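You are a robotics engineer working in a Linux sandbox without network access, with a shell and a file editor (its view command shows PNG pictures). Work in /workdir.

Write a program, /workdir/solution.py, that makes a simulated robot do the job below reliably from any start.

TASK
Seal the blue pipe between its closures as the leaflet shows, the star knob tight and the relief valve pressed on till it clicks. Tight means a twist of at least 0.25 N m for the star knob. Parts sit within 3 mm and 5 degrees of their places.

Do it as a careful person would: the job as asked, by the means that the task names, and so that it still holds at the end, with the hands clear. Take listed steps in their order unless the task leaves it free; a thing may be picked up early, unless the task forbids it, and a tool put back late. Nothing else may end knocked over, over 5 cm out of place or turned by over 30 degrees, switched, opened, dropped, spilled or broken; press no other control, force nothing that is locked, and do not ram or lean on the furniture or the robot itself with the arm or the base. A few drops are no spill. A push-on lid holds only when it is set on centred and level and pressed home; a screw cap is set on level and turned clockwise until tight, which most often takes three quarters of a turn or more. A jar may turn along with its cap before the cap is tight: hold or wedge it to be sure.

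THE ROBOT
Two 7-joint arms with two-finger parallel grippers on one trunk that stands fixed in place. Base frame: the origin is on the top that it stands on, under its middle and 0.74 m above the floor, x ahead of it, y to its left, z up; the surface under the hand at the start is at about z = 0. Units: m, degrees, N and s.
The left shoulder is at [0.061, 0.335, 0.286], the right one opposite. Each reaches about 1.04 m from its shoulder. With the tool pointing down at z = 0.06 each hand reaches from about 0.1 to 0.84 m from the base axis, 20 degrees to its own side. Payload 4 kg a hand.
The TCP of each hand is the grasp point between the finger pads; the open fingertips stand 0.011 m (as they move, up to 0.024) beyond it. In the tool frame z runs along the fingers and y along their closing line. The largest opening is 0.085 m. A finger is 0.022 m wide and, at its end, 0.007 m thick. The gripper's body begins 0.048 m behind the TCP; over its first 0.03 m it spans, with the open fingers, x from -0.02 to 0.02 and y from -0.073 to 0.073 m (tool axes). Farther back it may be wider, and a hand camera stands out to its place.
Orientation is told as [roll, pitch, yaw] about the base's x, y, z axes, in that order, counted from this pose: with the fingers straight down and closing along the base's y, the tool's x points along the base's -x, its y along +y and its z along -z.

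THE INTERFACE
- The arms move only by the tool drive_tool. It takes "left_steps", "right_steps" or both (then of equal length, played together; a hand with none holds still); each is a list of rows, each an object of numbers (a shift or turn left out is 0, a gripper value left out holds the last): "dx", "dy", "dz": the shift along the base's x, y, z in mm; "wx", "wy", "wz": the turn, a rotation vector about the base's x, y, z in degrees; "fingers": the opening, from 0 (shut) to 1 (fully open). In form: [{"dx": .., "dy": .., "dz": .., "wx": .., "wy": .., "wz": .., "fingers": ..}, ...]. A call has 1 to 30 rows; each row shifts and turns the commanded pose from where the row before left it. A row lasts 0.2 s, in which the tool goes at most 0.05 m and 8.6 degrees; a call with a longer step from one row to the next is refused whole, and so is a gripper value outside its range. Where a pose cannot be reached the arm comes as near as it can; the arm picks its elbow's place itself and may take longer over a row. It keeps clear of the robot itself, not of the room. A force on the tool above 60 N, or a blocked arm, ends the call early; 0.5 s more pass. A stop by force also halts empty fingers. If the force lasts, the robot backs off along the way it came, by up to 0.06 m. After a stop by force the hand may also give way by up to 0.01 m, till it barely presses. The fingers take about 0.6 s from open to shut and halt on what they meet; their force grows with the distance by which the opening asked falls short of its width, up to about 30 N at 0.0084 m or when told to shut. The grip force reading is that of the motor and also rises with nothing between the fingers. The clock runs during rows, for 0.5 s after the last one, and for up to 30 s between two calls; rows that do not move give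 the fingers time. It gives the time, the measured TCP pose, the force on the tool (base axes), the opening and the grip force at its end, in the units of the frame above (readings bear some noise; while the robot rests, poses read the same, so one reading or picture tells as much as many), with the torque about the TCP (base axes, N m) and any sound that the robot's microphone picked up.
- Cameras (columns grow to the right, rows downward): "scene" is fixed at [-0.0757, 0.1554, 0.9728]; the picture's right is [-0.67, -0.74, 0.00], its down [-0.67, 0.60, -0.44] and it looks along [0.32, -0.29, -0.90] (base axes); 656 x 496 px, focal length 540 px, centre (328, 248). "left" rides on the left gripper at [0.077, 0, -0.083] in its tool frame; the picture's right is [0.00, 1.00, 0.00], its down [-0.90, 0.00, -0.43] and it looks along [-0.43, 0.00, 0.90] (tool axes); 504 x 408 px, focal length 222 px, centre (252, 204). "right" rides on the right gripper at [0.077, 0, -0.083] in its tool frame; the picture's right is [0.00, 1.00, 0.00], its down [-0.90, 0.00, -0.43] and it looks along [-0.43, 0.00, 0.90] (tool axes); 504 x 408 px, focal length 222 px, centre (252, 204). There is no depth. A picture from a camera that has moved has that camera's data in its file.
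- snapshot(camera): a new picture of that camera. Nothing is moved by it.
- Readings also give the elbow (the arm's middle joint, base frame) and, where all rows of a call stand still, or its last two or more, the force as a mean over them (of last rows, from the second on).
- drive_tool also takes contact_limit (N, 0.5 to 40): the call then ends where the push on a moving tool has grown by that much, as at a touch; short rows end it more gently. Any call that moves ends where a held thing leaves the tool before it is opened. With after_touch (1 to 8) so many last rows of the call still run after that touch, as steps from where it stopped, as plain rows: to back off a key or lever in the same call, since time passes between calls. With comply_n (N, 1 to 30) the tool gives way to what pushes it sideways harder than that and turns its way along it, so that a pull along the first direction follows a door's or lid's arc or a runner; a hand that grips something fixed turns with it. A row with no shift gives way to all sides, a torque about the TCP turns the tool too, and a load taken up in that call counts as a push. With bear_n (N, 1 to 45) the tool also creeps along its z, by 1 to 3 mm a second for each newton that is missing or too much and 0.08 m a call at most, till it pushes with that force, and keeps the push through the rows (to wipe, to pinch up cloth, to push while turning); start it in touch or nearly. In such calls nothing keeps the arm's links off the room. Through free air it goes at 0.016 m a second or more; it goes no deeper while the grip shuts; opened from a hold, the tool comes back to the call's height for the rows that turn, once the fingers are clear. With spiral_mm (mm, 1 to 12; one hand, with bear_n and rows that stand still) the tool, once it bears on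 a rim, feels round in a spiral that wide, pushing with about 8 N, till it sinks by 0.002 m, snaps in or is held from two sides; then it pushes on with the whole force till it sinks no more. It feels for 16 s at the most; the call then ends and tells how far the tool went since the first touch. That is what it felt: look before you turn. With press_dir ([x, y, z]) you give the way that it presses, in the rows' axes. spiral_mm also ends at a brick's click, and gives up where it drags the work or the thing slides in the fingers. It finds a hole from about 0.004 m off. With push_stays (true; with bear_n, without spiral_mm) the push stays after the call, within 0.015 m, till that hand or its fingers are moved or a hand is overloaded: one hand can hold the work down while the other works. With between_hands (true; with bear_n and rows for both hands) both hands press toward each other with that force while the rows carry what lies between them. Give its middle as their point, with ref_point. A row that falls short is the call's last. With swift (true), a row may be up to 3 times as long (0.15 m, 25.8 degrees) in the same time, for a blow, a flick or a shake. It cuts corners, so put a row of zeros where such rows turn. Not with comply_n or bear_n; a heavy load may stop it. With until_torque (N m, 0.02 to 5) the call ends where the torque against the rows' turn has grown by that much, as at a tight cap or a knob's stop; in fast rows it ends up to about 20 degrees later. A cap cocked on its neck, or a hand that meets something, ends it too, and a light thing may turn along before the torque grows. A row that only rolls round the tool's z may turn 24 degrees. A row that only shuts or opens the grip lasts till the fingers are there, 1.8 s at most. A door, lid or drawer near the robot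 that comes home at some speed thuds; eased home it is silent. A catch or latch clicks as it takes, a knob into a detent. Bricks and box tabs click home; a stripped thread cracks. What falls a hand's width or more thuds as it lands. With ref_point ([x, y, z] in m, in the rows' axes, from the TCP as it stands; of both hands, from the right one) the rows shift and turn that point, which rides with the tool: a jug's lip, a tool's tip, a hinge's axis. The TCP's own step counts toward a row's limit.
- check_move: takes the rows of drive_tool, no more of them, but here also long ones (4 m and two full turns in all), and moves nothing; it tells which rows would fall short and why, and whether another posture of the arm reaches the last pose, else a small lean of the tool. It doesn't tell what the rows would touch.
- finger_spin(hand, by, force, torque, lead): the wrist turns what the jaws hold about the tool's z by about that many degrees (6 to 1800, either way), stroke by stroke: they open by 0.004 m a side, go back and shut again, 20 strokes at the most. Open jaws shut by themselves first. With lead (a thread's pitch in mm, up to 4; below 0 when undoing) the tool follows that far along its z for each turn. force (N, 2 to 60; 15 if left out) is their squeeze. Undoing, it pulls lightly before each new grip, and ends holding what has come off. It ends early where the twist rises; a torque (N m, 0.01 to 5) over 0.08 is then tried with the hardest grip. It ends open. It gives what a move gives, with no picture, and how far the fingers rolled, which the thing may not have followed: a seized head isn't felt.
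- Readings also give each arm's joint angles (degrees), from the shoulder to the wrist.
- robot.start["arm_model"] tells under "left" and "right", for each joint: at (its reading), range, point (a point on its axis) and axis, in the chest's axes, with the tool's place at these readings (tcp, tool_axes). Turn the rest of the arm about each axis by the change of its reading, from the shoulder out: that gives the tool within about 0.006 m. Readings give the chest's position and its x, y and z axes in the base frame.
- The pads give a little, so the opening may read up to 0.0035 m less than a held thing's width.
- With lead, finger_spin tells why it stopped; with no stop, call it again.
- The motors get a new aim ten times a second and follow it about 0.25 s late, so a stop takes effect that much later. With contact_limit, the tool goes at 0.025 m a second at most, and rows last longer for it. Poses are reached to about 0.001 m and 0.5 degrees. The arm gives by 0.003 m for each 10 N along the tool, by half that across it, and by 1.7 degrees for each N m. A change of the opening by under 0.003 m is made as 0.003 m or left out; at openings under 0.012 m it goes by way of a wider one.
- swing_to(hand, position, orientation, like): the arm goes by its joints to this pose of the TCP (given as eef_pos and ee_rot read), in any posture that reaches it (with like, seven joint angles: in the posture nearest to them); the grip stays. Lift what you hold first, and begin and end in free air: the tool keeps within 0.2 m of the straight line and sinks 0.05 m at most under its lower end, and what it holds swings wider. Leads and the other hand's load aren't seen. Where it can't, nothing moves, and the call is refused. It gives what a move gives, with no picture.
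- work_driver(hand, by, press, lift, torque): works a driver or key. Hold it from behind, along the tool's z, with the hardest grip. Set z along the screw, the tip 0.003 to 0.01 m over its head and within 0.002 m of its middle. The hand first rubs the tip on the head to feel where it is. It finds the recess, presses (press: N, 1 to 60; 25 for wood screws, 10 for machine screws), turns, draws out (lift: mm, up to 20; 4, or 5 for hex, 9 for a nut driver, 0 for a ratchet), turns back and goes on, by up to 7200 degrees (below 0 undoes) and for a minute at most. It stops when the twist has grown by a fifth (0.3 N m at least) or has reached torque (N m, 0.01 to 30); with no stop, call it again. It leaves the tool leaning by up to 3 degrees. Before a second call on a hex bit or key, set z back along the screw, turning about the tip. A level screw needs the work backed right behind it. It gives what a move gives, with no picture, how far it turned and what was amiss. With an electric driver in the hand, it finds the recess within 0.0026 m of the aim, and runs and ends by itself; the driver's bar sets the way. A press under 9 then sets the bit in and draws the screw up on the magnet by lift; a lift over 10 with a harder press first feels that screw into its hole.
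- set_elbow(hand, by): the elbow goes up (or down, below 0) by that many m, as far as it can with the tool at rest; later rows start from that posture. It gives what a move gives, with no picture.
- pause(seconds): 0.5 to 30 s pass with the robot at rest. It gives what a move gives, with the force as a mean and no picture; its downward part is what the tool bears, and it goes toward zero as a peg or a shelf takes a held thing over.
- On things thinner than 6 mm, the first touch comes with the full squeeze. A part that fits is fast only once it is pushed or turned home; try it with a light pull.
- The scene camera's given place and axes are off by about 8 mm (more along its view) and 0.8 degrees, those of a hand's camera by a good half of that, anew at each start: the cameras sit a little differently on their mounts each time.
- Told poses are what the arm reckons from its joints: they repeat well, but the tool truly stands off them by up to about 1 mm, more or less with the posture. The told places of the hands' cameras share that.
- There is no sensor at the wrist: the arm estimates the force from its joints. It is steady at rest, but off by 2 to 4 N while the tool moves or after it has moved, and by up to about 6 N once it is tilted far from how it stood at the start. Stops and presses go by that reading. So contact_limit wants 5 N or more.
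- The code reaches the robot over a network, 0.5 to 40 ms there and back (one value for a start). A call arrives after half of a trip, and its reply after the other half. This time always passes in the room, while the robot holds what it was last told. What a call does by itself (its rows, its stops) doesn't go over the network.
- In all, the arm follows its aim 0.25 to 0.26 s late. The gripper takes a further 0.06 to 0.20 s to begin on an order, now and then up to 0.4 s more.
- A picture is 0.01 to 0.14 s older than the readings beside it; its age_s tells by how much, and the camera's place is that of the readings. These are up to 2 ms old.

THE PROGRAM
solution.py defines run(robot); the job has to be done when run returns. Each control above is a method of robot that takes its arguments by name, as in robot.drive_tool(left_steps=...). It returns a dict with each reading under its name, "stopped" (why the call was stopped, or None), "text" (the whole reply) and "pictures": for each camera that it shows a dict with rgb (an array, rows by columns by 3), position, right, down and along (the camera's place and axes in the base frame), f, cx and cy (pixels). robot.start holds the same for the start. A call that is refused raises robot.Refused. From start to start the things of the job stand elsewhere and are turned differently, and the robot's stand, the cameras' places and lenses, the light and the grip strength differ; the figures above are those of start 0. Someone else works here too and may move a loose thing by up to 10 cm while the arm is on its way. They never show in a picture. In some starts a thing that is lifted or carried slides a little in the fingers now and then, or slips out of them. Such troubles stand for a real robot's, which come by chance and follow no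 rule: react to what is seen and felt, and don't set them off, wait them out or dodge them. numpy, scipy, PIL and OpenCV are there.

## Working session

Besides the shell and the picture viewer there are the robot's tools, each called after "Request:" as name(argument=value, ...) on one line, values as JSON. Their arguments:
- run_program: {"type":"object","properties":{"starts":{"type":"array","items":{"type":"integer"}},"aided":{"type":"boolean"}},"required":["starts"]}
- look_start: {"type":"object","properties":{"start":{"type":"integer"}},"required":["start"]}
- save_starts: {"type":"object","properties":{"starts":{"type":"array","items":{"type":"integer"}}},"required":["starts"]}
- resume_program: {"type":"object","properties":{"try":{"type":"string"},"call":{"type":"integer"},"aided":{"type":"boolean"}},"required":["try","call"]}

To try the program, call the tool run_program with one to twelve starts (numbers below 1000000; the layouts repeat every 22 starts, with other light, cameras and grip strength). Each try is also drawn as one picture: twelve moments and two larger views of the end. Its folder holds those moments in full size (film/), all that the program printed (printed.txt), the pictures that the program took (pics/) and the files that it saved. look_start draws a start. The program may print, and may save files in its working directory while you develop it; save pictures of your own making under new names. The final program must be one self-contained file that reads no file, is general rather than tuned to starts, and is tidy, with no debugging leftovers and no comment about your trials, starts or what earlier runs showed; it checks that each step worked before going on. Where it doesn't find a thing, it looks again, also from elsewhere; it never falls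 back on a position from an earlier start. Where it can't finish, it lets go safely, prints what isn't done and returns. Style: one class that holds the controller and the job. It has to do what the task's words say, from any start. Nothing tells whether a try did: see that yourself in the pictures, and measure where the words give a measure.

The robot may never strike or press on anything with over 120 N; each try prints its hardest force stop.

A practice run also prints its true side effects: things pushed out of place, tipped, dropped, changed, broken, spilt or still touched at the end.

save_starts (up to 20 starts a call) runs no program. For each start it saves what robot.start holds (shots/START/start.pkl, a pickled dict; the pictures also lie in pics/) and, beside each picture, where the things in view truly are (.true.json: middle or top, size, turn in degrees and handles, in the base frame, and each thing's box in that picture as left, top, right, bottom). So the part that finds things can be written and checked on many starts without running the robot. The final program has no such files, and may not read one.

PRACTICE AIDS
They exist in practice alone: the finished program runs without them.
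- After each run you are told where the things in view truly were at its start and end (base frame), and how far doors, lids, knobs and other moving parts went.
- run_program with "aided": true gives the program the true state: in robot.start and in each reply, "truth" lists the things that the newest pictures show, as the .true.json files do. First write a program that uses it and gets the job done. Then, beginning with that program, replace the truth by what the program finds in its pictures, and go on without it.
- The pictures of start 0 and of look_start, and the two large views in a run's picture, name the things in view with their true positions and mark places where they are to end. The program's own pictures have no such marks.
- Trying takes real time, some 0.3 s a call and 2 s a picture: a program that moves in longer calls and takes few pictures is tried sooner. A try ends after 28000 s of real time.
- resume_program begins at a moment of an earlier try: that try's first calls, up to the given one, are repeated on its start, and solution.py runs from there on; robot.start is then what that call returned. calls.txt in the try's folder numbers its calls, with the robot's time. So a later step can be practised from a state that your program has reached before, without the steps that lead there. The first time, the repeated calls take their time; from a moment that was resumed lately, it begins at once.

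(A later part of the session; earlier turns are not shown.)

```bash
cd /workdir; cat src/e_job.py
```

```text
    # Planning grips

    def on_post(self, post, height):
        return self.plate.centre + self.plate.turn @ (post.x, 0, height)

    def place(self, step):
        """Where the step's part belongs."""
        return Bag(centre=self.on_post(step.post, step.foot + step.kind.length / 2), turn=step.turn)

    def approaches(self, hand, positions, rotations, height, width, obstacles):
        """The ways for a hand to come straight down by this height to one of the poses, with what each costs.

        After failures, chance has a say in the costs, so that another way is tried.
        """
        arm = self.arms[hand]
        joints, index = self.postures(arm, positions, rotations)
        if not len(joints):
            return []
        paths, room = self.track(arm, joints, height * UP)
        gaps = self.gaps(hand, paths.reshape(-1, 7), width, obstacles, False).reshape(*paths.shape[:2], -1).min(1)
        costs = np.exp(-gaps.clip(0) / 0.012).sum(1) + 2 * np.exp(-room / 0.15)
        costs += 0.5 * self.failures * self.random.random(len(costs))
        return [Bag(cost=costs[i], path=paths[i], rotation=rotations[index[i]])
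                for i in np.flatnonzero((room > 0.05) & (gaps.min(1) > 0.003))]

    def deliveries(self, step, hold, goal, obstacles):
        """The ways to bring a part, so held, down to the goal."""
        rotation, yaws = righted(hold, goal, FINGERS_DOWN), np.arange(0, 360, 15)
        if lies(goal.turn):
            yaws = [heading(goal.turn[:, 2]) - heading(rotation @ hold.turn[:, 2])]
        rotations, height = turned(yaws) @ rotation, CRUISE + step.kind.length / 2 - goal.centre[2]
        return self.approaches(hold.hand, goal.centre - rotations @ hold.centre, rotations, height,
                               step.width + 0.012, obstacles)

    def plan(self, step, thing, goal, slants):
        """The best way to take the thing so that the same hand can bring it to the goal, or None."""
        top, best = thing.turn @ step.turn[2], None
        sides = [1] if not step.kind.alike else [-1, 1] if lies(thing.turn) else [np.sign(top[2])]
        at_thing, at_goal = self.surroundings(thing), self.surroundings()
        for hand, slant, side in product(HANDS, slants, sides):
            for hold, rotations in holds(step, thing, side * top, slant):
                hold.hand = hand
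                picks = self.approaches(hand, thing.centre - rotations @ hold.centre, rotations, CRUISE,
                                        step.width + 0.018, at_thing)
                for pick, drop in product(picks, picks and self.deliveries(step, hold, goal, at_goal)):
                    way = np.abs(pick.path[-1] - self.joints(hand)) + np.abs(pick.path[-1] - drop.path[-1])
                    tilt = max(angle_between(end.rotation[:, 2], -UP) for end in (pick, drop))
                    cost = pick.cost + drop.cost + tilt / 45 + 0.2 * way @ LEVERS
                    if not best or cost < best.cost:
                        best = Bag(cost=cost, thing=thing, top=side * top, hold=hold, pick=pick, drop=drop)
        return best

    # Taking a part

    def take(self, step, plan):
        """Comes down on the part in stages, measuring it anew at each, and lifts it."""
        hand, thing, rotation, top = plan.hold.hand, plan.thing, plan.pick.rotation, plan.top
        opening = step.width + 0.018
        self.clear_way(hand, np.vstack([plan.pick.path[[0, -1]], plan.drop.path[[0, -1]]]), FULL_OPENING)
        self.grip(hand, FULL_OPENING)
        self.travel(hand, plan.pick.path[-1])
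        for height in (0.14, 0.06, 0.0, 0.0):
            view = self.look(hand)
            thing = self.follow(thing)
            if step.kind is KNOB and height > 0.1:
                rotation = turned((heading(thing.turn[:, 0]) - heading(rotation[:, 1]) + 18) % 36 - 18) @ rotation
            elif lies(thing.turn):
                axis = thing.turn[:, 2] * np.sign(thing.turn[:, 2] @ top)
                rotation, top = turned(heading(axis) - heading(top)) @ rotation, axis
            position = thing.centre - rotation @ plan.hold.centre
            self.check_way(hand, position, opening, self.surroundings(thing))
            if height < 0.1 and self.width(hand) > opening + 0.004:
                self.grip(hand, opening)
            if height == 0 and thing.view is not view:
                raise Setback("the %s is not to be seen" % step.kind.name)
            if self.position(hand)[2] > position[2] + height + 0.01:
                if self.drive(hand, position + height * UP, rotation, **({} if height else {"contact_limit": 12})):
                    raise Setback(self.state["stopped"])
        self.settle(hand, position, rotation)
        self.close_on(step, plan.hold, thing.centre)
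        self.loose.remove(thing)
        self.rise(hand)
        self.look(hand)

    def close_on(self, step, hold, centre):
        """Shuts the hand on the part whose middle is at this place."""
        hand = hold.hand
        self.grip(hand, step.squeeze)
        if not -0.009 < self.width(hand) - step.width < 0.004:
            self.grip(hand, step.width + 0.018)
            raise Setback("the grip on the %s failed" % step.kind.name)
        self.hold = hold
        self.held = Bag(centre=(centre - self.position(hand)) @ self.rotation(hand) * (1, 0, 1), turn=hold.turn,
                        hand=hand, kind=step.kind, step=step, width=self.width(hand), force=self.grip_force(hand),
                        setbacks=0)

    def follow(self, thing):
        """The newest sighting of a thing that is expected to rest as before."""
        for other in self.loose:
            if same_rest(other, thing) and np.linalg.norm(other.centre - thing.centre) < 0.025:
                return other
        self.search_around = thing.centre
        raise Setback("the %s is not where it was" % thing.kind.name)

    def notice_held(self, view):
        """Measures how the part has slid down or swivelled between the pads. Only a clear change is believed."""
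        held, kind = self.held, self.held.kind
        tcp, tool = self.position(held.hand), self.rotation(held.hand)
        narrowed = min((self.width(held.hand) + 0.0003) / held.step.width, 1) if kind is SEAL else 1
        squeezed = held.turn.T @ np.diag([1, narrowed, 1]) @ held.turn
        pivot = UP * np.clip((0.015 * UP - held.centre) @ held.turn[:, 2], -kind.length / 2, kind.length / 2)
        bodies = [body(shape.colour, *(piece @ squeezed - pivot for piece in shape.pieces), kind=shape.kind)
                  for shape in kind.bodies]
        start, frame, tries = tcp + tool @ (held.centre + held.turn @ pivot), turned(heading(tool[:, 1]) - 90), []
        wariness = 2 if kind is VALVE else 1  # Its shiny foot fades from the picture at grazing angles.
        for slip, spin in product(SLIPS, kind.spins):
            found = fit(view, bodies, start - slip.drop * UP, tool @ turned(0, slip.swivel) @ held.turn @ turned(spin),
                        [*slip.spread, 0.3 * (kind is KNOB)], frame, slip.reaches)
            found.credit = found.quality - wariness * slip.doubt - 30 * max(found.centre[2] - start[2], 0)
            tries.append(found)
        found = max(tries, key=lambda found: found.credit)
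        centre, turn = (found.centre - found.turn @ pivot - tcp) @ tool, tool.T @ found.turn
        view.held, view.tries, view.hold = found, tries, Bag(centre=centre, turn=turn, old=Bag(**vars(held)))
        swung = max(kind.length / 2, kind.radius) * (turn - held.turn)[:, 2]
        moved = np.linalg.norm(centre - held.centre + [swung, -swung], axis=1).max()
        if found.credit > 0.35 and moved > wariness * 0.002:
            held.centre, held.turn = centre, turn
        cover(view, [tcp + tool @ held.centre + 1.1 * kind.corners @ (tool @ held.turn).T], 0)

    # Putting a part in its place

    def carry(self, step, goal):
        """Brings the held part above the goal."""
        hand = self.held.hand
        ways = self.deliveries(step, self.held, goal, self.surroundings())
        if not ways:
            raise Setback("the %s hand cannot put the %s down there" % (hand, step.kind.name))
        for way in ways:
            way.cost += 0.2 * np.abs(way.path[-1] - self.joints(hand)) @ LEVERS
            way.cost += self.airway(hand, way.path[[0, -1]])[:, -1].min() < 0.055
        way = min(ways, key=lambda way: way.cost)
        self.clear_way(hand, way.path[[0, -1]], FULL_OPENING)
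        self.travel(hand, way.path[-1])

    def pose_for(self, step, height, aside=0):
        """The tool's pose that holds the part upright around its post, with its foot at this height."""
        hold = self.held or self.hold
        rotation = righted(hold, step, self.rotation(hold.hand))
        return self.on_post(step.post, height + step.kind.length / 2) + aside - rotation @ hold.centre, rotation

    def foot_height(self):
        held = self.held
        return (self.position(held.hand) + self.rotation(held.hand) @ held.centre)[2] - held.kind.length / 2

    def guided(self, step):
        """Whether the held part is a snug one that is already on its post."""
        return not step.play and self.foot_height() < step.post.top

    def align(self, step, aside=0):
        """Centres the held part on its post by a new picture, unless the post already guides it."""
        hand = self.held.hand
        self.look(hand)
        position, rotation = self.pose_for(step, self.foot_height(), aside)
        if np.linalg.norm(position - self.position(hand)) > 0.03 or self.plate.error > 0.008:
            raise Setback("the base plate is not where it was")
        if not self.guided(step):
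            self.settle(hand, position, rotation)

    def lower(self, step, height, force, aside=0):
        """Lowers the held part until its foot is at this height, and tells whether it met something first."""
        hand = self.held.hand
        position, rotation = self.pose_for(step, height, aside)
        if self.guided(step):
            position, rotation = self.position(hand) + (height - self.foot_height()) * UP, None
        return self.drive(hand, position, rotation, stride=0.005, contact_limit=force)

    def insert(self, step):
        """Lowers the held part over its post until it rests, feeling around where it catches."""
        hand, entry = self.held.hand, max(step.post.top + 0.008, step.rest + 0.02)
        self.align(step)
        self.check_way(hand, self.pose_for(step, step.foot)[0], step.width + 0.012, self.surroundings())
        if self.foot_height() > entry:
            self.lower(step, entry, 8)
        for aside in [0, *0.0017 * AROUND]:
            self.align(step, aside)
            if self.foot_height() > step.rest + 0.04:
                if not self.lower(step, step.rest + 0.025, 8, aside):
                    self.align(step, aside)
            if self.foot_height() < step.rest + 0.04:
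                self.lower(step, step.rest - 0.005, step.force, aside)
            if self.foot_height() < step.rest + 0.004:
                return
            self.drive(hand, self.position(hand) + 0.012 * UP, stride=0.005)
        raise Setback("the %s does not go into its place" % step.name)

    def release(self, step):
        self.held = None
        self.grip(self.hold.hand, step.width + 0.012)

    def inspect(self, step, play=0.0):
        """Where a picture shows the part on its post. A part that is not there is a setback."""
        view, place = self.look(self.hold.hand), self.place(step)
        lean = 0.02 + 0.5 * play / step.kind.length
        spread = [0.0007 + play / 3] * 2 + [0.005, lean, lean, 0.3 * (step.kind is KNOB)]
        tries = [fit(view, step.kind.bodies, place.centre + lift * UP + aside, place.turn @ turned(spin), spread)
                 for lift, aside, spin in product((0, 0.008, 0.016), 0.7 * play * AROUND[:7 if play else 1],
                                                  step.kind.spins)]
        found = max(tries, key=lambda found: found.quality - 3 * np.linalg.norm(found.centre - place.centre))
        found.foot = found.centre[2] - step.kind.length / 2
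        view.seat = found
        if found.quality < 0.3:
            self.seated.remove(step)
            raise Setback("the %s is not on its post" % step.name)
        return found

    def reach_for(self, step):
        """Brings the open hand down around a part that sits on its post, and tells where its middle is."""
        hand, opening, rotation = self.hold.hand, step.width + 0.018, self.pose_for(step, step.rest)[1]
        self.grip(hand, opening)
        for height in (0.03, 0.0):
            centre = self.inspect(step, step.play).centre
            position = centre - rotation @ self.hold.centre + height * UP
            self.check_way(hand, position, opening, self.surroundings())
            if self.drive(hand, position, rotation, stride=0.005, contact_limit=8):
                raise Setback("the hand does not get to the %s" % step.name)
        self.settle(hand, position, rotation)
        return centre

    def take_back(self, step):
        """Grips a part again that does not sit right on its post, and lifts it a little."""
        self.close_on(step, self.hold, self.reach_for(step))
        self.seated.remove(step)
        self.drive(self.hold.hand, self.position(self.hold.hand) + 0.015 * UP, stride=0.005)

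    def seat(self, step):
        """Puts the held part on its post and sees whether it rests there, even if it slipped on the way down."""
        for _ in range(4):
            astray = False
            try:
                self.insert(step)
            except Setback as setback:
                if self.held:
                    raise
                print("Setback:", setback)
                astray = step.play > 0
            self.release(step)
            self.seated.append(step)
            if not astray and self.inspect(step).foot < step.rest + 0.0045:
                return
            self.take_back(step)
        raise Setback("the %s does not sit right" % step.name)

    def tighten(self, step):
        """Turns the knob down until the twist has risen twice running. One that binds too early is taken off again."""
        hand, rises = self.hold.hand, 0
        position, rotation = self.pose_for(step, step.rest)
        if np.linalg.norm(position - self.position(hand)) > 0.0025 or angle_between(self.rotation(hand)[:, 2], -UP) > 2:
            self.reach_for(step)
        for _ in range(8):
            self.call("finger_spin", hand=hand, by=720, lead=1.25, torque=TIGHTENING_TORQUE)
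            rises = rises + 1 if "twist" in (self.state["stopped"] or "") else 0
            if rises == 2:
                break
        if self.inspect(step).foot > step.foot + 0.004:
            self.call("finger_spin", hand=hand, by=-1800, lead=-1.25)
            self.take_back(step)
            raise Setback("the star knob does not run down its thread")
        if rises < 2:
            raise Setback("the star knob does not get tight")

    def press_on(self, step):
        """Presses on the valve's cap with the shut fingers, harder and harder until it clicks."""
        hand, rotation = self.hold.hand, self.rotation(self.hold.hand)
        lean = np.clip(-rotation[2, 0] / 0.2, -1, 1)
        tip = rotation @ (0.007 * lean, 0, fingertip(0) - 0.001)
        home = self.on_post(step.post, step.foot + step.kind.length) - tip
        self.drive(hand, self.position(hand) * FLAT + (home[2] + 0.035) * UP)
        self.grip(hand, 0)
        self.check_way(hand, home, 0, self.surroundings())
        self.settle(hand, home + 0.016 * UP, rotation)
        for force in (22, 30, 40):
            self.drive(hand, home - 0.0005 * force * UP, rotation, stride=0.004, contact_limit=force)
            clicked = any(sound in self.state["text"] for sound in ("snap", "click"))
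            if clicked:
                break
        self.drive(hand, home + 0.03 * UP, rotation)
        self.grip(hand, FULL_OPENING)
        if self.inspect(step).foot > step.foot + (0.0045 if clicked else 0.002):
            raise Setback("the relief valve does not go home")

    # Putting a part aside

    def free_spots(self):
        """Spots between the arms' feet and the leaflet that have room around them, those near the plate first."""
        front = self.leaflet.centre + block((-210, 210), 0, 0) @ self.leaflet.turn.T
        corners = np.vstack([front] + [arm.shoulder * FLAT for arm in self.arms.values()])
        spots = self.random.dirichlet([0.6] * 4, 300) @ corners
        distances = [distance for distance, _ in self.surroundings()[1:]] + self.fixtures()
        room = np.min([distance(spots) for distance in distances], 0)
        costs = np.linalg.norm(spots - self.plate.centre, axis=1) - 2 * np.minimum(room, 0.1)
        chosen = []
        for spot in spots[np.argsort(costs)][room[np.argsort(costs)] > 0.06]:
            if all(np.linalg.norm(spot - other) > 0.07 for other in chosen):
                chosen.append(spot)
        return chosen

    def put_down(self, step, goal):
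        """Stands or lays the held part on the bench."""
        hand = self.held.hand
        self.carry(step, goal)
        self.look(hand)
        rotation = righted(self.held, goal, self.rotation(hand))
        position = goal.centre - rotation @ self.held.centre
        self.check_way(hand, position, step.width + 0.012, self.surroundings())
        self.settle(hand, position + 0.025 * UP, rotation)
        self.drive(hand, position - 0.001 * UP, rotation, stride=0.005, contact_limit=6)
        self.release(step)
        self.loose.append(Bag(kind=step.kind, centre=goal.centre, turn=goal.turn, error=0.003, credit=0.5, lead=0.15))
        self.look(hand)
        self.rise(hand)

    def relay(self, step, things):
        """Moves a part that no hand can take straight to its place to a spot and a heading from which one can."""
        for spot, thing in product(self.free_spots()[:12], things):
            lying, options = lies(thing.turn), []
            for turn in turned(np.arange(0, 360, 30), 90) if lying else [step.turn]:
                goal = on_spot(step.kind, spot, turn)
                onward = self.plan(step, goal, self.place(step), step.slants)
                plan = onward and self.plan(step, thing, goal, LYING_SLANTS if lying else SLANTS)
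                options += [(plan.cost + 2 * onward.cost, plan, goal)] if plan else []
            if options:
                _, plan, goal = min(options, key=lambda option: option[0])
                self.take(step, plan)
                self.put_down(step, goal)
                return
        raise Setback("no hand can take the %s" % step.name)

    def put_aside(self):
        """Gets rid of the held part without dropping it."""
        step, hand = self.held.step, self.held.hand
        turns = [step.turn, *turned(np.arange(0, 360, 60), 90)][:7 if step.kind.length > 2 * step.kind.radius else 1]
        for turn, spot in product(turns, self.free_spots()):
            goal = on_spot(step.kind, spot, turn)
            if self.deliveries(step, self.held, goal, self.surroundings()):
                self.put_down(step, goal)
                return
        self.drive(hand, self.position(hand) - self.foot_height() * UP, contact_limit=6)
        self.release(step)
        self.rise(hand)

    # The job

    def fetch(self, step):
        """Finds the step's part and takes it, by way of another spot if need be."""
        self.survey([step.kind])
        things = self.believed(step.kind)
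        if not (things and self.plate and self.leaflet):
            raise Setback("the %s, the base plate or the leaflet is not to be found" % step.name)
        plans = [self.plan(step, thing, self.place(step), step.slants) for thing in things]
        if any(plans):
            self.take(step, min(filter(None, plans), key=lambda plan: plan.cost))
        else:
            self.relay(step, things)

    def assemble(self, step):
        """Does whatever is left to do of a step."""
        for _ in range(3):
            if not self.held and step not in self.seated:
                self.fetch(step)
        if self.held:
            self.survey([])
            if not self.plate:
                raise Setback("the base plate is not to be found")
            self.carry(step, self.place(step))
            self.seat(step)
        if step not in self.seated:
            raise Setback("no hand can take the %s to its place" % step.name)
        if step.kind is KNOB:
            self.tighten(step)
        if step.kind is VALVE:
            self.press_on(step)
        self.rise(self.hold.hand)

    def recover(self, giving_up=False):
        """Frees the empty hands and lifts both. A part that has twice given trouble is put down to be taken anew."""
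        for hand in HANDS:
            if self.width(hand) < 0.055 and not (self.held and self.held.hand == hand):
                self.grip(hand, 0.058)
            self.rise(hand)
        self.look("scene")
        if self.held:
            self.held.setbacks += 1
            if giving_up or self.held.setbacks > 1:
                self.put_aside()

    def attempt(self, action, *arguments):
        """Tells whether the action got through."""
        try:
            action(*arguments)
        except (Setback, self.robot.Refused) as setback:
            print("Setback:", setback)
            return False
        return True

    def withdraw(self):
        """Takes the hand that worked last well clear of the rig."""
        hand = self.hold.hand
        self.check_way(hand, self.position(hand) + 0.08 * UP, self.width(hand), [])
        self.drive(hand, self.position(hand) + 0.08 * UP)

    def run(self):
        for camera in ("scene", *HANDS):
            self.look(camera, self.robot.start["pictures"][camera])
        for hand in HANDS:
            self.attempt(self.rise, hand)
        self.attempt(self.survey, [step.kind for step in STEPS])
        left = list(STEPS)
        while left and self.failures < 8:
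            if self.attempt(self.assemble, left[0]):
                left, self.failures = left[1:], 0
            else:
                self.failures += 1
                self.attempt(self.recover)
        if left:
            self.attempt(self.recover, True)
            print("Not done:", ", ".join(step.name for step in left))
        else:
            self.attempt(self.withdraw)
            print("The pipe is sealed, the star knob is tight and the relief valve is on.")


def run(robot):
    PipeTestJob(robot).run()
```

```bash
cd /workdir; sed -n 300,378p src/a_head.py; cat dev/z_debug.py dev/mk.sh dev/show.sh
```

```text
def sample(image, pixels, mode=cv2.INTER_LINEAR):
    flat = pixels.reshape(len(pixels), -1, 2).astype(np.float32)
    values = cv2.remap(image, flat, None, mode, borderMode=cv2.BORDER_REPLICATE)
    return values.reshape(pixels.shape[:-1] + image.shape[2:])


def cover(view, pieces, farthest=np.inf):
    """Notes that these convex pieces hide whatever lies beyond them."""
    for corners in pieces:
        distance = min(np.linalg.norm(corners - view.origin, axis=1).max(), farthest)
        corners = corners[(corners - view.origin) @ view.axes[2] > 0.008]
        if len(corners) > 2:
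            polygon = cv2.convexHull(np.rint(project(view, corners)).astype(np.int32))
            (left, top), (right, bottom) = polygon.min((0, 1)).clip(0), (polygon.max((0, 1)) + 1).clip(0)
            window = view.cover[top:bottom, left:right]
            if window.size:
                shade = cv2.fillConvexPoly(window.copy(), polygon - np.int32([left, top]), float(distance))
                np.minimum(window, shade, out=window)


def visible(view, points):
    pixels = project(view, points)
    inside = np.all((pixels > 2) & (pixels < np.array(view.cover.shape[::-1]) - 3), -1)
    return inside & (np.linalg.norm(points - view.origin, axis=-1) <= sample(view.cover, pixels, cv2.INTER_NEAREST))


def blobs(view, colour, free):
    """Convex outlines of the patches of one colour."""
    for level in BLOB_LEVELS[colour]:
        mask = ((view.like[colour] > level) & free).astype(np.uint8)
        for line in cv2.findContours(mask, cv2.RETR_LIST, cv2.CHAIN_APPROX_SIMPLE)[0]:
            if cv2.contourArea(line, True) < -8:
                yield cv2.convexHull(np.vstack([line + shift for shift in 0.45 * BALL[:, :2]]).astype(np.float32))


def centroid(polygon):
    moments = cv2.moments(polygon)
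    return np.array([moments["m10"], moments["m01"]]) / max(moments["m00"], 1e-9)


def outline(view, shape, centre, turn):
    """Points on the outline of a body in space, and the outward direction at each in the picture."""
    rings = []
    for piece in shape.pieces:
        corners = centre + piece @ turn.T
        if shape.kind != "edges":
            order = cv2.convexHull(project(view, corners).astype(np.float32), returnPoints=False)[:, 0]
            corners = corners[np.append(order, order[0])]
        pixels = project(view, corners)
        sides = np.diff(pixels, axis=0)
        normals = unit(sides[:, ::-1] * (1, -1))
        ends = np.append(0, np.cumsum(np.linalg.norm(sides, axis=1)))
        count = 12 if shape.kind == "edges" else int(np.clip(ends[-1] / 2.5, 8, 120))
        stops = (np.arange(count) + 0.5) / count * ends[-1]
        rings.append(Bag(points=np.stack([np.interp(stops, ends, values) for values in corners.T], 1),
                         outward=normals[np.searchsorted(ends, stops).clip(1, len(normals)) - 1],
                         normals=normals, offsets=(pixels[:-1] * normals).sum(1)))
    points, outward = np.vstack([ring.points for ring in rings]), np.vstack([ring.outward for ring in rings])
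    owner = np.repeat(np.arange(len(rings)), [len(ring.points) for ring in rings])
    keep, pixels = np.ones(len(points), bool), project(view, points)
    for number, ring in enumerate(rings if shape.kind != "edges" else ()):
        inside = (pixels @ ring.normals.T - ring.offsets).max(1) < 0
        keep &= (owner == number) | (inside == (shape.kind == "bore"))
    return points[keep], outward[keep] * (-1 if shape.kind == "bore" else 1)


def edges(view, colour, pixels, normals, reach):
    """How far along each normal the colour ends, and how clearly it does."""
    steps = np.arange(-reach - 2, reach + 2.1, 0.5)
    rays = pixels[:, None] + normals[:, None] * steps[:, None]
    sideways = 0.7 * normals[:, None, ::-1] * (1, -1)
    rgb = (sample(view.rgb, rays + sideways) + sample(view.rgb, rays - sideways)) / 2
    slope = np.linalg.norm(rgb[:, 2:] - rgb[:, :-2], axis=2)
    if colour is None:
        drop = np.clip(slope[:, 3:-3] / rgb[:, 4:-4].mean(2) / 0.12, 0, 1)
    else:
        like = likeness(rgb, colour)
        if colour == "blue":  # Its sheen leaves little colour at the pipe's dark rim.


# ---- debug
import time as _time
np.set_printoptions(precision=1, suppress=True, linewidth=200)
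_NAMES={'seal':'pipe seal','filler core':'filler core','pipe':'test pipe','top closure':'top closure','star knob':'star knob','relief valve':'relief valve'}
import pickle as _pickle
_LOG=[]
def _wrap(name, after=None, before=None):
    old=getattr(PipeTestJob,name)
    def new(s,*a,**k):
        if before: before(s,*a,**k)
        try: r=old(s,*a,**k)
        except Setback:
            if name=='call': after(s,None,*a,**k)
            raise
        if after: after(s,r,*a,**k)
        return r
    setattr(PipeTestJob,name,new)
def _call(s,r,control,**k):
    st=s.state; hand=k.get('hand') or ('left' if 'left_steps' in k else 'right')
    snd=[l for l in st['text'].split('\n') if not any(l.startswith(x) for x in('left_','right_','chest','time_s','left joints','right joints'))]
    rows=k.get(hand+'_steps'); what=control if not rows else 'drive %dx%s %s'%(len(rows),{a:round(b,2) for a,b in rows[0].items() if abs(b)>.005 or a=='fingers'},{a:b for a,b in k.items() if 'steps' not in a} or '')
    dev=' dev%.0f'%np.abs(np.array(k['like'])-st[hand+'_joint angles']).max() if 'like' in k else ''
    print('   %6.1f %s %s%s ->'%(st['time_s'],hand[0],what,dev),1000*s.position(hand),st[hand+'_ee_rot'],'F',st[hand+'_contact_force'],'w',round(1000*s.width(hand),1),st[hand+'_grip_force'],snd or '')
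_wrap('call',_call)
_n=[0]; _V=[0]
def _err(c,name):
    T=[x for x in _LOG[-1]['truth'] or [] if x['name']==name]
    if not T: return ''
    x=min(T,key=lambda x:np.linalg.norm(c-x['centre'])); return ' e%s'%(1000*(c-x['centre']))+(' T%d'%x['tilt'] if x.get('tilt',0)%180 else '')
def _look(s,camera,picture=None):
    truth=s.robot.start.get('truth')
    if picture is None:
        r=s.robot.snapshot(camera=camera); picture=r['pictures'][camera]; truth=r.get('truth'); _n[0]+=1
    import copy
    _LOG.append(dict(cam=camera,n=_n[0],state={k:v for k,v in s.state.items() if k not in('pictures','truth','arm_model')},pic={k:v for k,v in picture.items() if k!='rgb'},truth=truth,
        held=s.held and dict(kind=s.held.kind.name,hand=s.held.hand,centre=s.held.centre,turn=s.held.turn,tc=s.held.centre,tt=s.held.turn),seated=len(s.seated),plate=s.plate and (s.plate.centre,s.plate.turn)))
    t=_time.process_time(); v=_old_look(s,camera,picture); out=[]
    if camera in HANDS: _LOG[-1]['mount']=(s.mounts[camera].origin,s.mounts[camera].axes)
    err=_err
    if v.plate: out.append('plate q%.2f s%.2f u%.1f %s yaw%.1f%s'%(v.plate.quality,v.plate.shown,1000*v.plate.error,1000*v.plate.centre[:2],heading(v.plate.turn[:,0]),err(v.plate.centre+.0935*UP,'bottom closure')))
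    else: out.append('noplate %s'%[(round(float(g.quality),2),round(g.shown,2)) for g in v.guesses])
    if s.held and s.held.hand==camera:
        h=s.held; out.append('HELD q%s s%.2f d%s r%s%s'%([round(float(x),2) for x in np.reshape([x.quality for x in v.tries],(7,-1)).max(1)],v.held.shown,1000*(v.hold.centre-v.hold.old.centre),np.degrees(np.cross(v.hold.old.turn[:,2],v.hold.turn[:,2])),err(s.position(camera)+s.rotation(camera)@v.hold.centre,_NAMES[h.kind.name]))+(' ADOPT' if h.centre is v.hold.centre else '')+' now'+err(s.position(camera)+s.rotation(camera)@h.centre,_NAMES[h.kind.name]))
    print('   LOOK %d %s %.1fs'%(_n[0],camera,_time.process_time()-t),' | '.join(out))
    if not s.held: print('        ',' | '.join('%s%s%s p%d q%.2f l%.2f u%.1f%s'%('*' if getattr(x,'view',0) is v else '',x.kind.name.split()[-1],(1000*x.centre[:2]).round(),angle_between(x.turn[:,2],UP),x.credit,x.lead,1000*x.error,err(x.centre,_NAMES.get(x.kind.name)) if getattr(x,'view',0) is v else '') for x in s.loose))
    _V[0]=v
    return v
_old_look=PipeTestJob.look; PipeTestJob.look=_look
def _plan(s,r,step,thing,goal,*a):
    if not hasattr(thing,'kind') or not r and goal.turn is not step.turn: return
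    print('  PLAN',step.name,1000*thing.centre,'none' if not r else '%s cost %.2f pick %.2f drop %.2f tilt %.0f slant %.0f'%(r.hold.hand,r.cost,r.pick.cost,r.drop.cost,angle_between(r.pick.rotation[:,2],-UP),angle_between(r.drop.rotation[:,2],-UP)),r and np.degrees(r.pick.path[0]))
_wrap('plan',_plan)
_wrap('assemble',before=lambda s,step:print('STEP',step.name,s.state['time_s']))
_wrap('lower',lambda s,r,step,*a:print('      foot %.1f (rest %.1f)'%(1000*s.foot_height(),1000*step.rest)))
_wrap('settle',lambda s,r,hand,*a:print('      joints',np.degrees(s.joints(hand))))
_wrap('inspect',lambda s,r,step,*a:print('      SEAT %s foot %.1f (rest %.1f, home %.1f) q%.2f s%.2f'%(step.name,1000*r.foot,1000*step.rest,1000*step.foot,r.quality,r.shown),1000*(r.centre-s.place(step).centre)[:2],'tilt %.0f'%angle_between(r.turn[:,2],step.turn[:,2]),_err(r.centre,_NAMES[step.kind.name])))
_run=run
def run(robot):
    try: _run(robot)
    finally: _pickle.dump(dict(log=_LOG,start={k:v for k,v in robot.start.items() if k!='pictures'}),open('log.pkl','wb'))
#!/bin/bash
cd /workdir; cat src/[a-e]_*.py > solution.py
[ "$1" = final ] || cat dev/z_debug.py >> solution.py
python3 -c "import ast;ast.parse(open('/workdir/solution.py').read())" && awk 'length>120{print FILENAME": "FNR" too long"}' src/*.py
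#!/bin/bash
# show.sh run from-time to-time [width]
r=$(ls -d /workdir/runs/*${1}* | tail -1); echo $r
grep -v '^         [* ]*[a-z]\|joints \[' $r/printed.txt | sed "s/'//g; s/stopped in row \([0-9]*\) ([a-z ]*): the force on the tool changed by as much as was asked; the commanded pose now lies on the row.*got/TOUCH \1/; s/  */ /g" | awk -v a="${2:-0}" -v b="${3:-1e9}" '$1+0>0{t=$1+0} t>=a&&t<=b' | cut -c1-${4:-230}
```

```bash
cd /workdir; ls runs | tail -12; for r in 021_start19 021_start15 021_start9 021_start5; do echo == $r; grep -h "Setback\|SEAT\|ADOPT\|STEP" runs/$r/printed.txt | cut -c1-200; done
```

```text
020_start3
020_start4
020_start5
020_start9
021_start13
021_start15
021_start19
021_start20
021_start4
021_start5
021_start6
021_start9
== 021_start19
STEP lower seal 13.1
Setback: the seal is not to be seen
STEP lower seal 36.9
Setback: the seal is not to be seen
STEP lower seal 53.4
Setback: the seal is not to be seen
STEP lower seal 71.5
Setback: the seal is not to be seen
STEP lower seal 87.4
Setback: the seal is not to be seen
STEP lower seal 105.4
      SEAT lower seal foot 20.9 (rest 20.0, home 20.0) q0.61 s1.00 [ 0.1 -0.5] tilt 4 
STEP filler core 147.9
      SEAT filler core foot 20.8 (rest 20.0, home 20.0) q0.75 s1.00 [-0.4  0.5] tilt 2 
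STEP pipe 191.4
      SEAT pipe foot 27.4 (rest 28.0, home 28.0) q0.73 s1.00 [ 0.7 -0.8] tilt 3 
STEP upper seal 233.9
      SEAT upper seal foot 139.4 (rest 140.0, home 140.0) q0.58 s1.00 [-0. -0.] tilt 0  e[ 0.5  1.7 -0.6]
STEP top closure 273.8
      SEAT top closure foot 152.3 (rest 152.0, home 152.0) q0.77 s1.00 [ 0. -0.] tilt 0  e[0.4 0.4 0.3]
STEP star knob 309.4
      SEAT star knob foot 179.2 (rest 179.0, home 172.0) q0.84 s1.00 [-0.3 -0.1] tilt 0  e[ 0.4  0.3 -0.3]
      SEAT star knob foot 172.3 (rest 179.0, home 172.0) q0.76 s1.00 [ 0.2 -0.1] tilt 0  e[ 0.2 -0.3  0.8]
STEP relief valve 532.9
Setback: the relief valve slipped out of the hand
STEP relief valve 562.3
Setback: the relief valve slipped out of the hand
STEP relief valve 621.7
      SEAT relief valve foot 33.7 (rest 33.5, home 28.0) q0.77 s1.00 [ 0.5 -0.5] tilt 0  e[-0.2  0.4 -0.3] T1
      SEAT relief valve foot 27.4 (rest 33.5, home 28.0) q0.74 s1.00 [-0.1  0.2] tilt 0  e[-0.4 -3.  -0.6]
== 021_start15
STEP lower seal 21.0
      SEAT lower seal foot 20.9 (rest 20.0, home 20.0) q0.68 s1.00 [-0.4  0.1] tilt 3 
STEP filler core 66.2
      SEAT filler core foot 32.6 (rest 20.0, home 20.0) q0.71 s1.00 [-0.1  0.5] tilt 1 
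      SEAT filler core foot 34.3 (rest 20.0, home 20.0) q0.69 s1.00 [-0.1  0.5] tilt 1 
      SEAT filler core foot 28.8 (rest 20.0, home 20.0) q0.60 s1.00 [-0.1 -0. ] tilt 0 
Setback: the filler core does not go into its place
STEP filler core 147.2
   LOOK 35 right 0.3s plate q0.74 s0.40 u4.4 [238.  347.4] yaw-6.5 | HELD q[0.72, 0.78, 0.81, 0.76, 0.44, 0.72, 0.16] s0.73 d[-5.   0.2  6.1] r[0. 0. 0.] ADOPT now
   LOOK 36 right 0.4s plate q0.78 s0.49 u2.4 [238.1 347.2] yaw-6.5 | HELD q[0.43, 0.57, 0.46, 0.39, 0.7, 0.34, 0.64] s0.74 d[-2.  -0.1 -4.6] r[ 0.2 -6.3  0.2] ADOPT now
      SEAT filler core foot 21.8 (rest 20.0, home 20.0) q0.65 s1.00 [-0.1 -0.2] tilt 1 
STEP pipe 164.1
      SEAT pipe foot 27.0 (rest 28.0, home 28.0) q0.77 s1.00 [0.6 0.4] tilt 2 
STEP upper seal 205.0
      SEAT upper seal foot 139.5 (rest 140.0, home 140.0) q0.54 s1.00 [-0.2  0.7] tilt 1  e[-0.2  0.4 -0.5]
STEP top closure 250.1
      SEAT top closure foot 151.8 (rest 152.0, home 152.0) q0.69 s1.00 [0.  0.5] tilt 1  e[ 0.6 -0.  -0.2]
STEP star knob 289.0
      SEAT star knob foot 179.5 (rest 179.0, home 172.0) q0.91 s1.00 [ 0.  -0.2] tilt 0  e[-0.2  0.4  0. ]
      SEAT star knob foot 171.9 (rest 179.0, home 172.0) q0.71 s1.00 [ 0.  -0.1] tilt 0  e[-0.4  0.6  0.4]
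STEP relief valve 556.3
      SEAT relief valve foot 37.2 (rest 33.5, home 28.0) q0.74 s1.00 [0.3 0.4] tilt 2  e[ 1.3 -0.8  0.2] T6
      SEAT relief valve foot 27.7 (rest 33.5, home 28.0) q0.77 s1.00 [-0.2 -0.4] tilt 2  e[-0.3  0.6 -0.3] T2
Setback: something is in the way of the right hand
== 021_start9
STEP lower seal 13.7
      SEAT lower seal foot 20.8 (rest 20.0, home 20.0) q0.65 s1.00 [-0.2 -0.2] tilt 4  e[-1.6 -0.1  0.8]
STEP filler core 68.2
      SEAT filler core foot 20.5 (rest 20.0, home 20.0) q0.76 s1.00 [-0.3 -0.6] tilt 2  e[-1.2 -1.2  0.5]
STEP pipe 110.7
      SEAT pipe foot 27.4 (rest 28.0, home 28.0) q0.77 s1.00 [ 0.6 -0.7] tilt 0  e[ 0.2 -0.7 -0.6]
STEP upper seal 153.4
      SEAT upper seal foot 139.4 (rest 140.0, home 140.0) q0.68 s1.00 [ 0.1 -0.5] tilt 1  e[-0.4 -0.1 -0.6]
STEP top closure 190.2
Setback: stopped in row 3 (left hand): the force on the tool changed by as much as was asked; the commanded pose now lies on the row's line, as far along as the tool got
STEP top closure 206.9
Setback: the top closure is not where it was
STEP top closure 215.5
      SEAT top closure foot 151.6 (rest 152.0, home 152.0) q0.73 s1.00 [0.3 0. ] tilt 0  e[-0.8  0.1 -0.4]
STEP star knob 251.3
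      SEAT star knob foot 179.5 (rest 179.0, home 172.0) q0.89 s1.00 [ 0.  -0.2] tilt 0  e[ 0.5 -0.7  0. ]
      SEAT star knob foot 172.2 (rest 179.0, home 172.0) q0.83 s1.00 [-0.4  0.2] tilt 0  e[-0.1 -0.8  0.7]
STEP relief valve 481.8
      SEAT relief valve foot 33.7 (rest 33.5, home 28.0) q0.65 s1.00 [-0.3  0.5] tilt 0  e[ 0.  -0.1 -0.3] T1
      SEAT relief valve foot 27.5 (rest 33.5, home 28.0) q0.63 s1.00 [0.  0.3] tilt 0  e[ 0.4 -0.4 -0.5]
== 021_start5
STEP lower seal 5.2
Setback: the seal slipped out of the hand
STEP lower seal 37.4
Setback: no hand can take the lower seal
STEP lower seal 47.6
Setback: no hand can take the lower seal
STEP lower seal 47.6
Setback: no hand can take the lower seal
STEP lower seal 47.6
Setback: no hand can take the lower seal
STEP lower seal 47.6
Setback: no hand can take the lower seal
STEP lower seal 47.6
Setback: no hand can take the lower seal
STEP lower seal 47.6
Setback: no hand can take the lower seal
```

```bash
cd /workdir; dev/show.sh 021_start19 0 110 260
```

```text
/workdir/runs/021_start19
 LOOK 0 scene 0.8s noplate [(0.08, 1.0)]
 LOOK 0 left 0.5s noplate [(0.22, 0.19)]
 LOOK 0 right 0.4s noplate [(0.14, 0.43)]
 2.7 l swing_to dev0 -> [467.8 558.3 259.5] [0.8, -0.4, -1.4] F [-1.7, -0.7, -1.1] w 85.3 0.1 
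 4.1 l swing_to dev1 -> [337.5 546.2 245.7] [-1.7, 20.3, 8.0] F [0.2, -0.6, -0.3] w 85.3 0.2 
 5.5 l swing_to dev1 -> [210.3 498.3 267.9] [-0.1, 44.9, 25.6] F [0.6, -1.8, 1.9] w 85.3 0.1 
 LOOK 1 left 0.6s plate q0.69 s0.86 u2.2 [255.9 310.4] yaw126.5
 9.1 l swing_to dev5 -> [373.2 328.5 370.1] [0.1, 0.2, -31.8] F [-1.1, 0.3, -1.7] w 85.3 0.0 
 10.3 r swing_to dev3 -> [324.9 92.5 260.2] [3.9, 6.3, -3.8] F [-1.0, -1.7, -0.4] w 85.3 0.0 
 13.1 r swing_to dev3 -> [128.6 184.6 276.5] [-0.2, 44.9, -33.5] F [-1.4, -2.4, 1.3] w 85.3 0.0 
 LOOK 2 right 0.6s plate q0.89 s0.19 u9.8 [256.3 311.6] yaw126.8
STEP lower seal 13.1
 PLAN lower seal [ 29.2 236. 8. ] none None
 PLAN lower seal [105.2 422.4 8. ] left cost 2.91 pick 1.05 drop 0.42 tilt 45 slant 45 [-82.2 48.3 0.1 129.7 -7.6 47. -0.3]
 15.7 l drive 1x{fingers: 1.0} -> [373.2 329. 369.8] [0.0, 0.2, -31.7] F [-1.1, 0.4, -1.7] w 85.3 0.0 
 20.0 l swing_to dev2 -> [233.8 460. 292.9] [-21.3, -7.1, -60.0] F [-0.6, -1.1, -0.8] w 85.3 0.0 
 24.3 l swing_to dev4 -> [105.4 433.1 267.6] [-0.3, -44.8, -89.6] F [-0.9, 0.2, 2.7] w 85.3 0.1 
 LOOK 3 left 0.5s plate q0.76 s0.99 u2.3 [255.8 309.3] yaw127.1
 26.2 l drive 4x{dx: -0.05, dz: -23.73, wx: -0.05, wy: -0.05, wz: -0.05} -> [104.7 432.8 172.4] [0.1, -45.5, -90.2] F [-1.2, -2.5, 2.0] w 85.3 0.0 
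 LOOK 4 left 0.6s plate q0.78 s0.99 u2.6 [256.5 309.2] yaw127.0
 28.0 l drive 1x{fingers: 0.58} -> [104.7 432.8 172.8] [0.1, -45.2, -90.2] F [-1.1, -3.2, 1.0] w 49.3 0.1 
 29.3 l drive 3x{dx: -0.11, dy: -0.02, dz: -26.71, wx: 0.07, wy: 0.02, wz: 0.04} -> [104.7 433. 92.2] [0.2, -45.3, -90.3] F [-1.8, -4.2, 2.5] w 49.3 0.1 
 LOOK 5 left 0.4s plate q0.77 s0.81 u4.9 [257.2 308.8] yaw126.9
 32.7 l drive 2x{dx: -0.19, dy: -0.13, dz: -29.77, wx: 0.15, wy: 0.07, wz: 0.08} {contact_limit: 12} -> [104. 432.8 33.3] [0.0, -44.8, -89.9] F [-2.0, -1.7, 2.0] w 49.3 0.1 
 LOOK 6 left 0.3s plate q0.49 s0.65 u16.2 [264.1 297.6] yaw127.0
Setback: the seal is not to be seen
 33.9 l drive 1x{fingers: 0.68} -> [104. 432.7 33.2] [0.0, -44.8, -89.9] F [-2.1, -2.0, 2.0] w 58.3 0.0 
 36.9 l drive 12x{dz: 18.51} -> [103.6 433. 255.2] [0.0, -44.6, -89.9] F [-1.7, -2.9, -1.5] w 58.3 0.1 
 LOOK 7 scene 0.9s noplate [(0.0, 0.06)]
STEP lower seal 36.9
 PLAN lower seal [ 29.2 236. 8. ] none None
 PLAN lower seal [104.3 422. 8. ] left cost 3.02 pick 1.28 drop 0.54 tilt 45 slant 45 [-92.9 48.3 0.1 131.7 -12.1 45. 0.1]
 40.2 l drive 1x{fingers: 1.0} -> [103.6 432.8 255.3] [0.0, -44.8, -89.9] F [-1.6, -2.8, -0.3] w 85.3 0.1 
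 41.4 l swing_to dev3 -> [101.8 432.1 267.8] [-0.1, -44.7, -75.0] F [-1.9, -1.4, -0.2] w 85.3 0.0 
 LOOK 8 left 0.5s plate q0.82 s0.98 u2.5 [256.3 309.4] yaw127.0
 43.3 l drive 4x{dx: -0.06, dy: 0.07, dz: -23.78, wx: -0.07, wy: -0.04, wz: 0.02} -> [101. 432.4 172.5] [-0.2, -45.6, -74.7] F [-0.1, -0.3, 1.4] w 85.3 0.1 
 LOOK 9 left 0.5s plate q0.82 s0.85 u3.3 [256.4 309.6] yaw126.9
 44.9 l drive 1x{fingers: 0.58} -> [100.9 432.5 172.7] [-0.2, -45.4, -74.7] F [0.2, -1.1, 1.2] w 49.3 0.1 
 46.0 l drive 3x{dx: 0.29, dy: -0.02, dz: -26.68, wx: 0.14, wy: -0.01, wz: -0.05} -> [101.7 432.4 92.2] [0.1, -45.2, -75.0] F [-2.9, -1.5, 4.6] w 49.3 0.1 
 LOOK 10 left 0.3s plate q0.75 s0.74 u5.8 [257.3 308.3] yaw126.9
 49.3 l drive 2x{dx: -0.01, dy: -0.22, dz: -29.77, wx: 0.09, wy: 0.06, wz: -0.04} {contact_limit: 12} -> [102. 432. 32.1] [0.1, -45.0, -75.0] F [-2.7, -2.8, 1.9] w 49.3 0.0 
 LOOK 11 left 0.2s noplate [(0.48, 0.37)]
Setback: the seal is not to be seen
 50.5 l drive 1x{fingers: 0.68} -> [102.1 432. 32.4] [0.3, -44.6, -75.4] F [-1.2, -1.4, 1.1] w 58.3 0.1 
 53.4 l drive 12x{dz: 18.58} -> [102. 432.1 256.1] [0.4, -44.4, -75.4] F [-1.6, -1.8, -0.2] w 58.3 0.0 
 LOOK 12 scene 0.6s noplate [(0.0, 0.0)]
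STEP lower seal 53.4
 PLAN lower seal [104.5 421.6 8. ] left cost 2.89 pick 1.02 drop 0.51 tilt 45 slant 45 [-115.6 54.3 -31. 131. 16.1 45.7 -35.1]
 PLAN lower seal [ 29.2 236. 8. ] none None
 56.2 l drive 1x{fingers: 1.0} -> [102. 432.2 256. ] [0.4, -44.7, -75.4] F [-1.6, -1.5, 0.6] w 85.3 0.0 
 59.2 l swing_to dev2 -> [101.3 431.8 267.7] [0.1, -44.9, -74.9] F [-2.1, -2.9, -0.4] w 85.3 0.1 
 LOOK 13 left 0.4s plate q0.79 s0.98 u2.5 [256.2 309.9] yaw127.0
 61.2 l drive 4x{dx: 0.09, dy: 0.04, dz: -23.76, wx: -0.03, wy: 0.01, wz: -0.04} -> [102.3 431.5 172.5] [0.1, -45.3, -75.4] F [-0.9, -3.0, 0.6] w 85.3 0.1 
 LOOK 14 left 0.4s plate q0.84 s0.86 u3.2 [256. 309.7] yaw126.8
 62.7 l drive 1x{fingers: 0.58} -> [102.3 431.6 172.5] [0.1, -45.3, -75.5] F [-1.4, -3.6, 0.9] w 49.3 0.2 
 63.8 l drive 3x{dx: -0.28, dy: 0.21, dz: -26.61, wx: 0.09, wy: 0.05, wz: 0.14} -> [101.7 432.1 92. ] [-0.2, -45.1, -74.7] F [-3.2, -0.8, 1.2] w 49.3 0.1 
 LOOK 15 left 0.3s plate q0.75 s0.74 u5.8 [257.2 308.3] yaw126.9
 67.1 l drive 2x{dx: -0.06, dy: -0.12, dz: -29.67, wx: 0.07, wy: -0.06, wz: -0.08} {contact_limit: 12} -> [101.3 432.1 33. ] [-0.2, -44.9, -74.8] F [-1.1, -2.6, 0.8] w 49.3 0.1 
 LOOK 16 left 0.2s noplate [(0.52, 0.38)]
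Setback: the seal is not to be seen
 68.6 l drive 1x{fingers: 0.68} -> [101.3 432. 33.1] [-0.2, -44.8, -74.8] F [-1.1, -2.6, 0.9] w 58.3 0.1 
 71.5 l drive 12x{dz: 18.5} -> [101. 432.2 255.6] [-0.1, -44.6, -74.7] F [-1.9, -1.5, 0.5] w 58.3 0.1 
 LOOK 17 scene 0.7s noplate [(0.04, 0.04)]
STEP lower seal 71.5
 PLAN lower seal [ 29.2 236. 8. ] none None
 PLAN lower seal [104.4 421.5 8. ] left cost 3.33 pick 1.50 drop 0.62 tilt 45 slant 45 [-115.6 54.3 -31. 131. 16.1 45.7 -35.1]
 74.6 l drive 1x{fingers: 1.0} -> [100.9 432.3 255.2] [-0.1, -44.8, -74.7] F [-1.4, -1.7, 0.5] w 85.3 0.0 
 75.5 l swing_to dev2 -> [101.9 432.1 267.5] [-0.2, -44.7, -74.7] F [-2.2, -2.6, -2.1] w 85.3 0.0 
 LOOK 18 left 0.3s plate q0.78 s0.99 u2.4 [255.6 310.1] yaw127.0
 77.2 l drive 4x{dx: -0.08, dy: -0.06, dz: -23.71, wx: -0.06, wy: -0.05, wz: -0.04} -> [101.5 431.1 172.8] [0.1, -45.6, -75.3] F [-2.1, -2.0, 1.5] w 85.3 0.0 
 LOOK 19 left 0.3s plate q0.81 s0.86 u3.2 [256. 309.7] yaw126.8
 78.8 l drive 1x{fingers: 0.58} -> [101.4 431.1 173.1] [0.1, -45.3, -75.3] F [-2.4, -1.9, 0.8] w 49.3 0.0 
 79.9 l drive 3x{dx: 0.01, dy: 0.41, dz: -26.81, wx: 0.09, wy: 0.05, wz: 0.08} -> [101.1 431.4 92.4] [-0.1, -45.3, -75.1] F [-2.6, -1.9, 0.0] w 49.3 0.1 
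 LOOK 20 left 0.4s plate q0.76 s0.76 u5.7 [257.6 307.4] yaw126.9
 83.3 l drive 2x{dx: 0.21, dy: 0.1, dz: -29.87, wx: 0.15, wz: 0.09} {contact_limit: 12} -> [101.6 432.5 32.2] [0.1, -44.9, -74.9] F [-2.5, -2.9, 1.3] w 49.3 0.1 
 LOOK 21 left 0.2s noplate [(0.48, 0.37)]
Setback: the seal is not to be seen
 84.5 l drive 1x{fingers: 0.68} -> [101.6 432.6 32.4] [0.1, -44.9, -74.9] F [-2.3, -2.7, 1.2] w 58.3 0.0 
 87.4 l drive 12x{dz: 18.56} -> [102.1 432.5 255.9] [0.2, -44.7, -74.9] F [-1.6, 0.0, 0.6] w 58.3 0.0 
 LOOK 22 scene 0.6s noplate [(0.08, 0.03)]
STEP lower seal 87.4
 PLAN lower seal [ 29.2 236. 8. ] none None
 PLAN lower seal [104.3 421.2 8. ] left cost 3.24 pick 1.38 drop 0.50 tilt 45 slant 45 [-82.3 48.3 0.1 130. -7.5 46.8 -0.2]
 90.5 l drive 1x{fingers: 1.0} -> [102. 432.5 255.5] [0.1, -44.9, -74.9] F [-1.3, -0.2, 0.5] w 85.3 0.0 
 93.5 l swing_to dev2 -> [104.3 431.6 267.5] [0.2, -45.0, -90.0] F [-2.2, -3.1, 0.1] w 85.3 0.0 
 LOOK 23 left 0.2s plate q0.77 s0.99 u2.3 [256.5 309.6] yaw127.1
 95.1 l drive 4x{dy: 0.09, dz: -23.71, wy: 0.04, wz: -0.04} -> [104.3 431.7 172. ] [0.1, -45.2, -90.0] F [-1.0, -2.6, 2.9] w 85.3 0.0 
 LOOK 24 left 0.3s plate q0.80 s0.99 u2.6 [256.2 309.3] yaw126.9
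 96.5 l drive 1x{fingers: 0.58} -> [104.1 431.6 172.4] [-0.3, -44.9, -90.0] F [-1.5, -1.8, 1.2] w 49.3 0.1 
 97.7 l drive 3x{dx: 0.13, dy: 0.38, dz: -26.58, wx: -0.03, wy: -0.07, wz: 0.07} -> [104.4 433.3 92.7] [-0.3, -45.1, -90.0] F [-1.5, -2.4, 1.9] w 49.3 0.0 
 LOOK 25 left 0.3s plate q0.77 s0.80 u4.9 [257.1 308.2] yaw126.9
 101.0 l drive 3x{dx: -0.09, dy: -0.29, dz: -20.01, wx: 0.03, wy: -0.07, wz: 0.07} {contact_limit: 12} -> [104.6 432.5 33.2] [0.1, -45.0, -90.0] F [-1.2, -0.2, 2.3] w 49.3 0.1 
 LOOK 26 left 0.2s plate q0.49 s0.65 u16.2 [262.6 298.8] yaw126.9
Setback: the seal is not to be seen
 102.5 l drive 1x{fingers: 0.68} -> [104.6 432.4 32.9] [0.1, -45.0, -90.0] F [-1.1, -0.8, 2.3] w 58.3 0.0 
 105.4 l drive 12x{dz: 18.52} -> [104.3 431.8 255.8] [0.2, -44.8, -90.0] F [-2.3, -2.5, 0.8] w 58.3 0.0 
 LOOK 27 scene 0.7s noplate [(0.0, 0.06)]
STEP lower seal 105.4
 PLAN lower seal [ 29.2 236. 8. ] none None
 PLAN lower seal [104.1 421.7 8. ] left cost 3.42 pick 1.48 drop 0.78 tilt 38 slant 38 [-56.4 47.9 34.7 136.8 -33.9 48.3 33.7]
```

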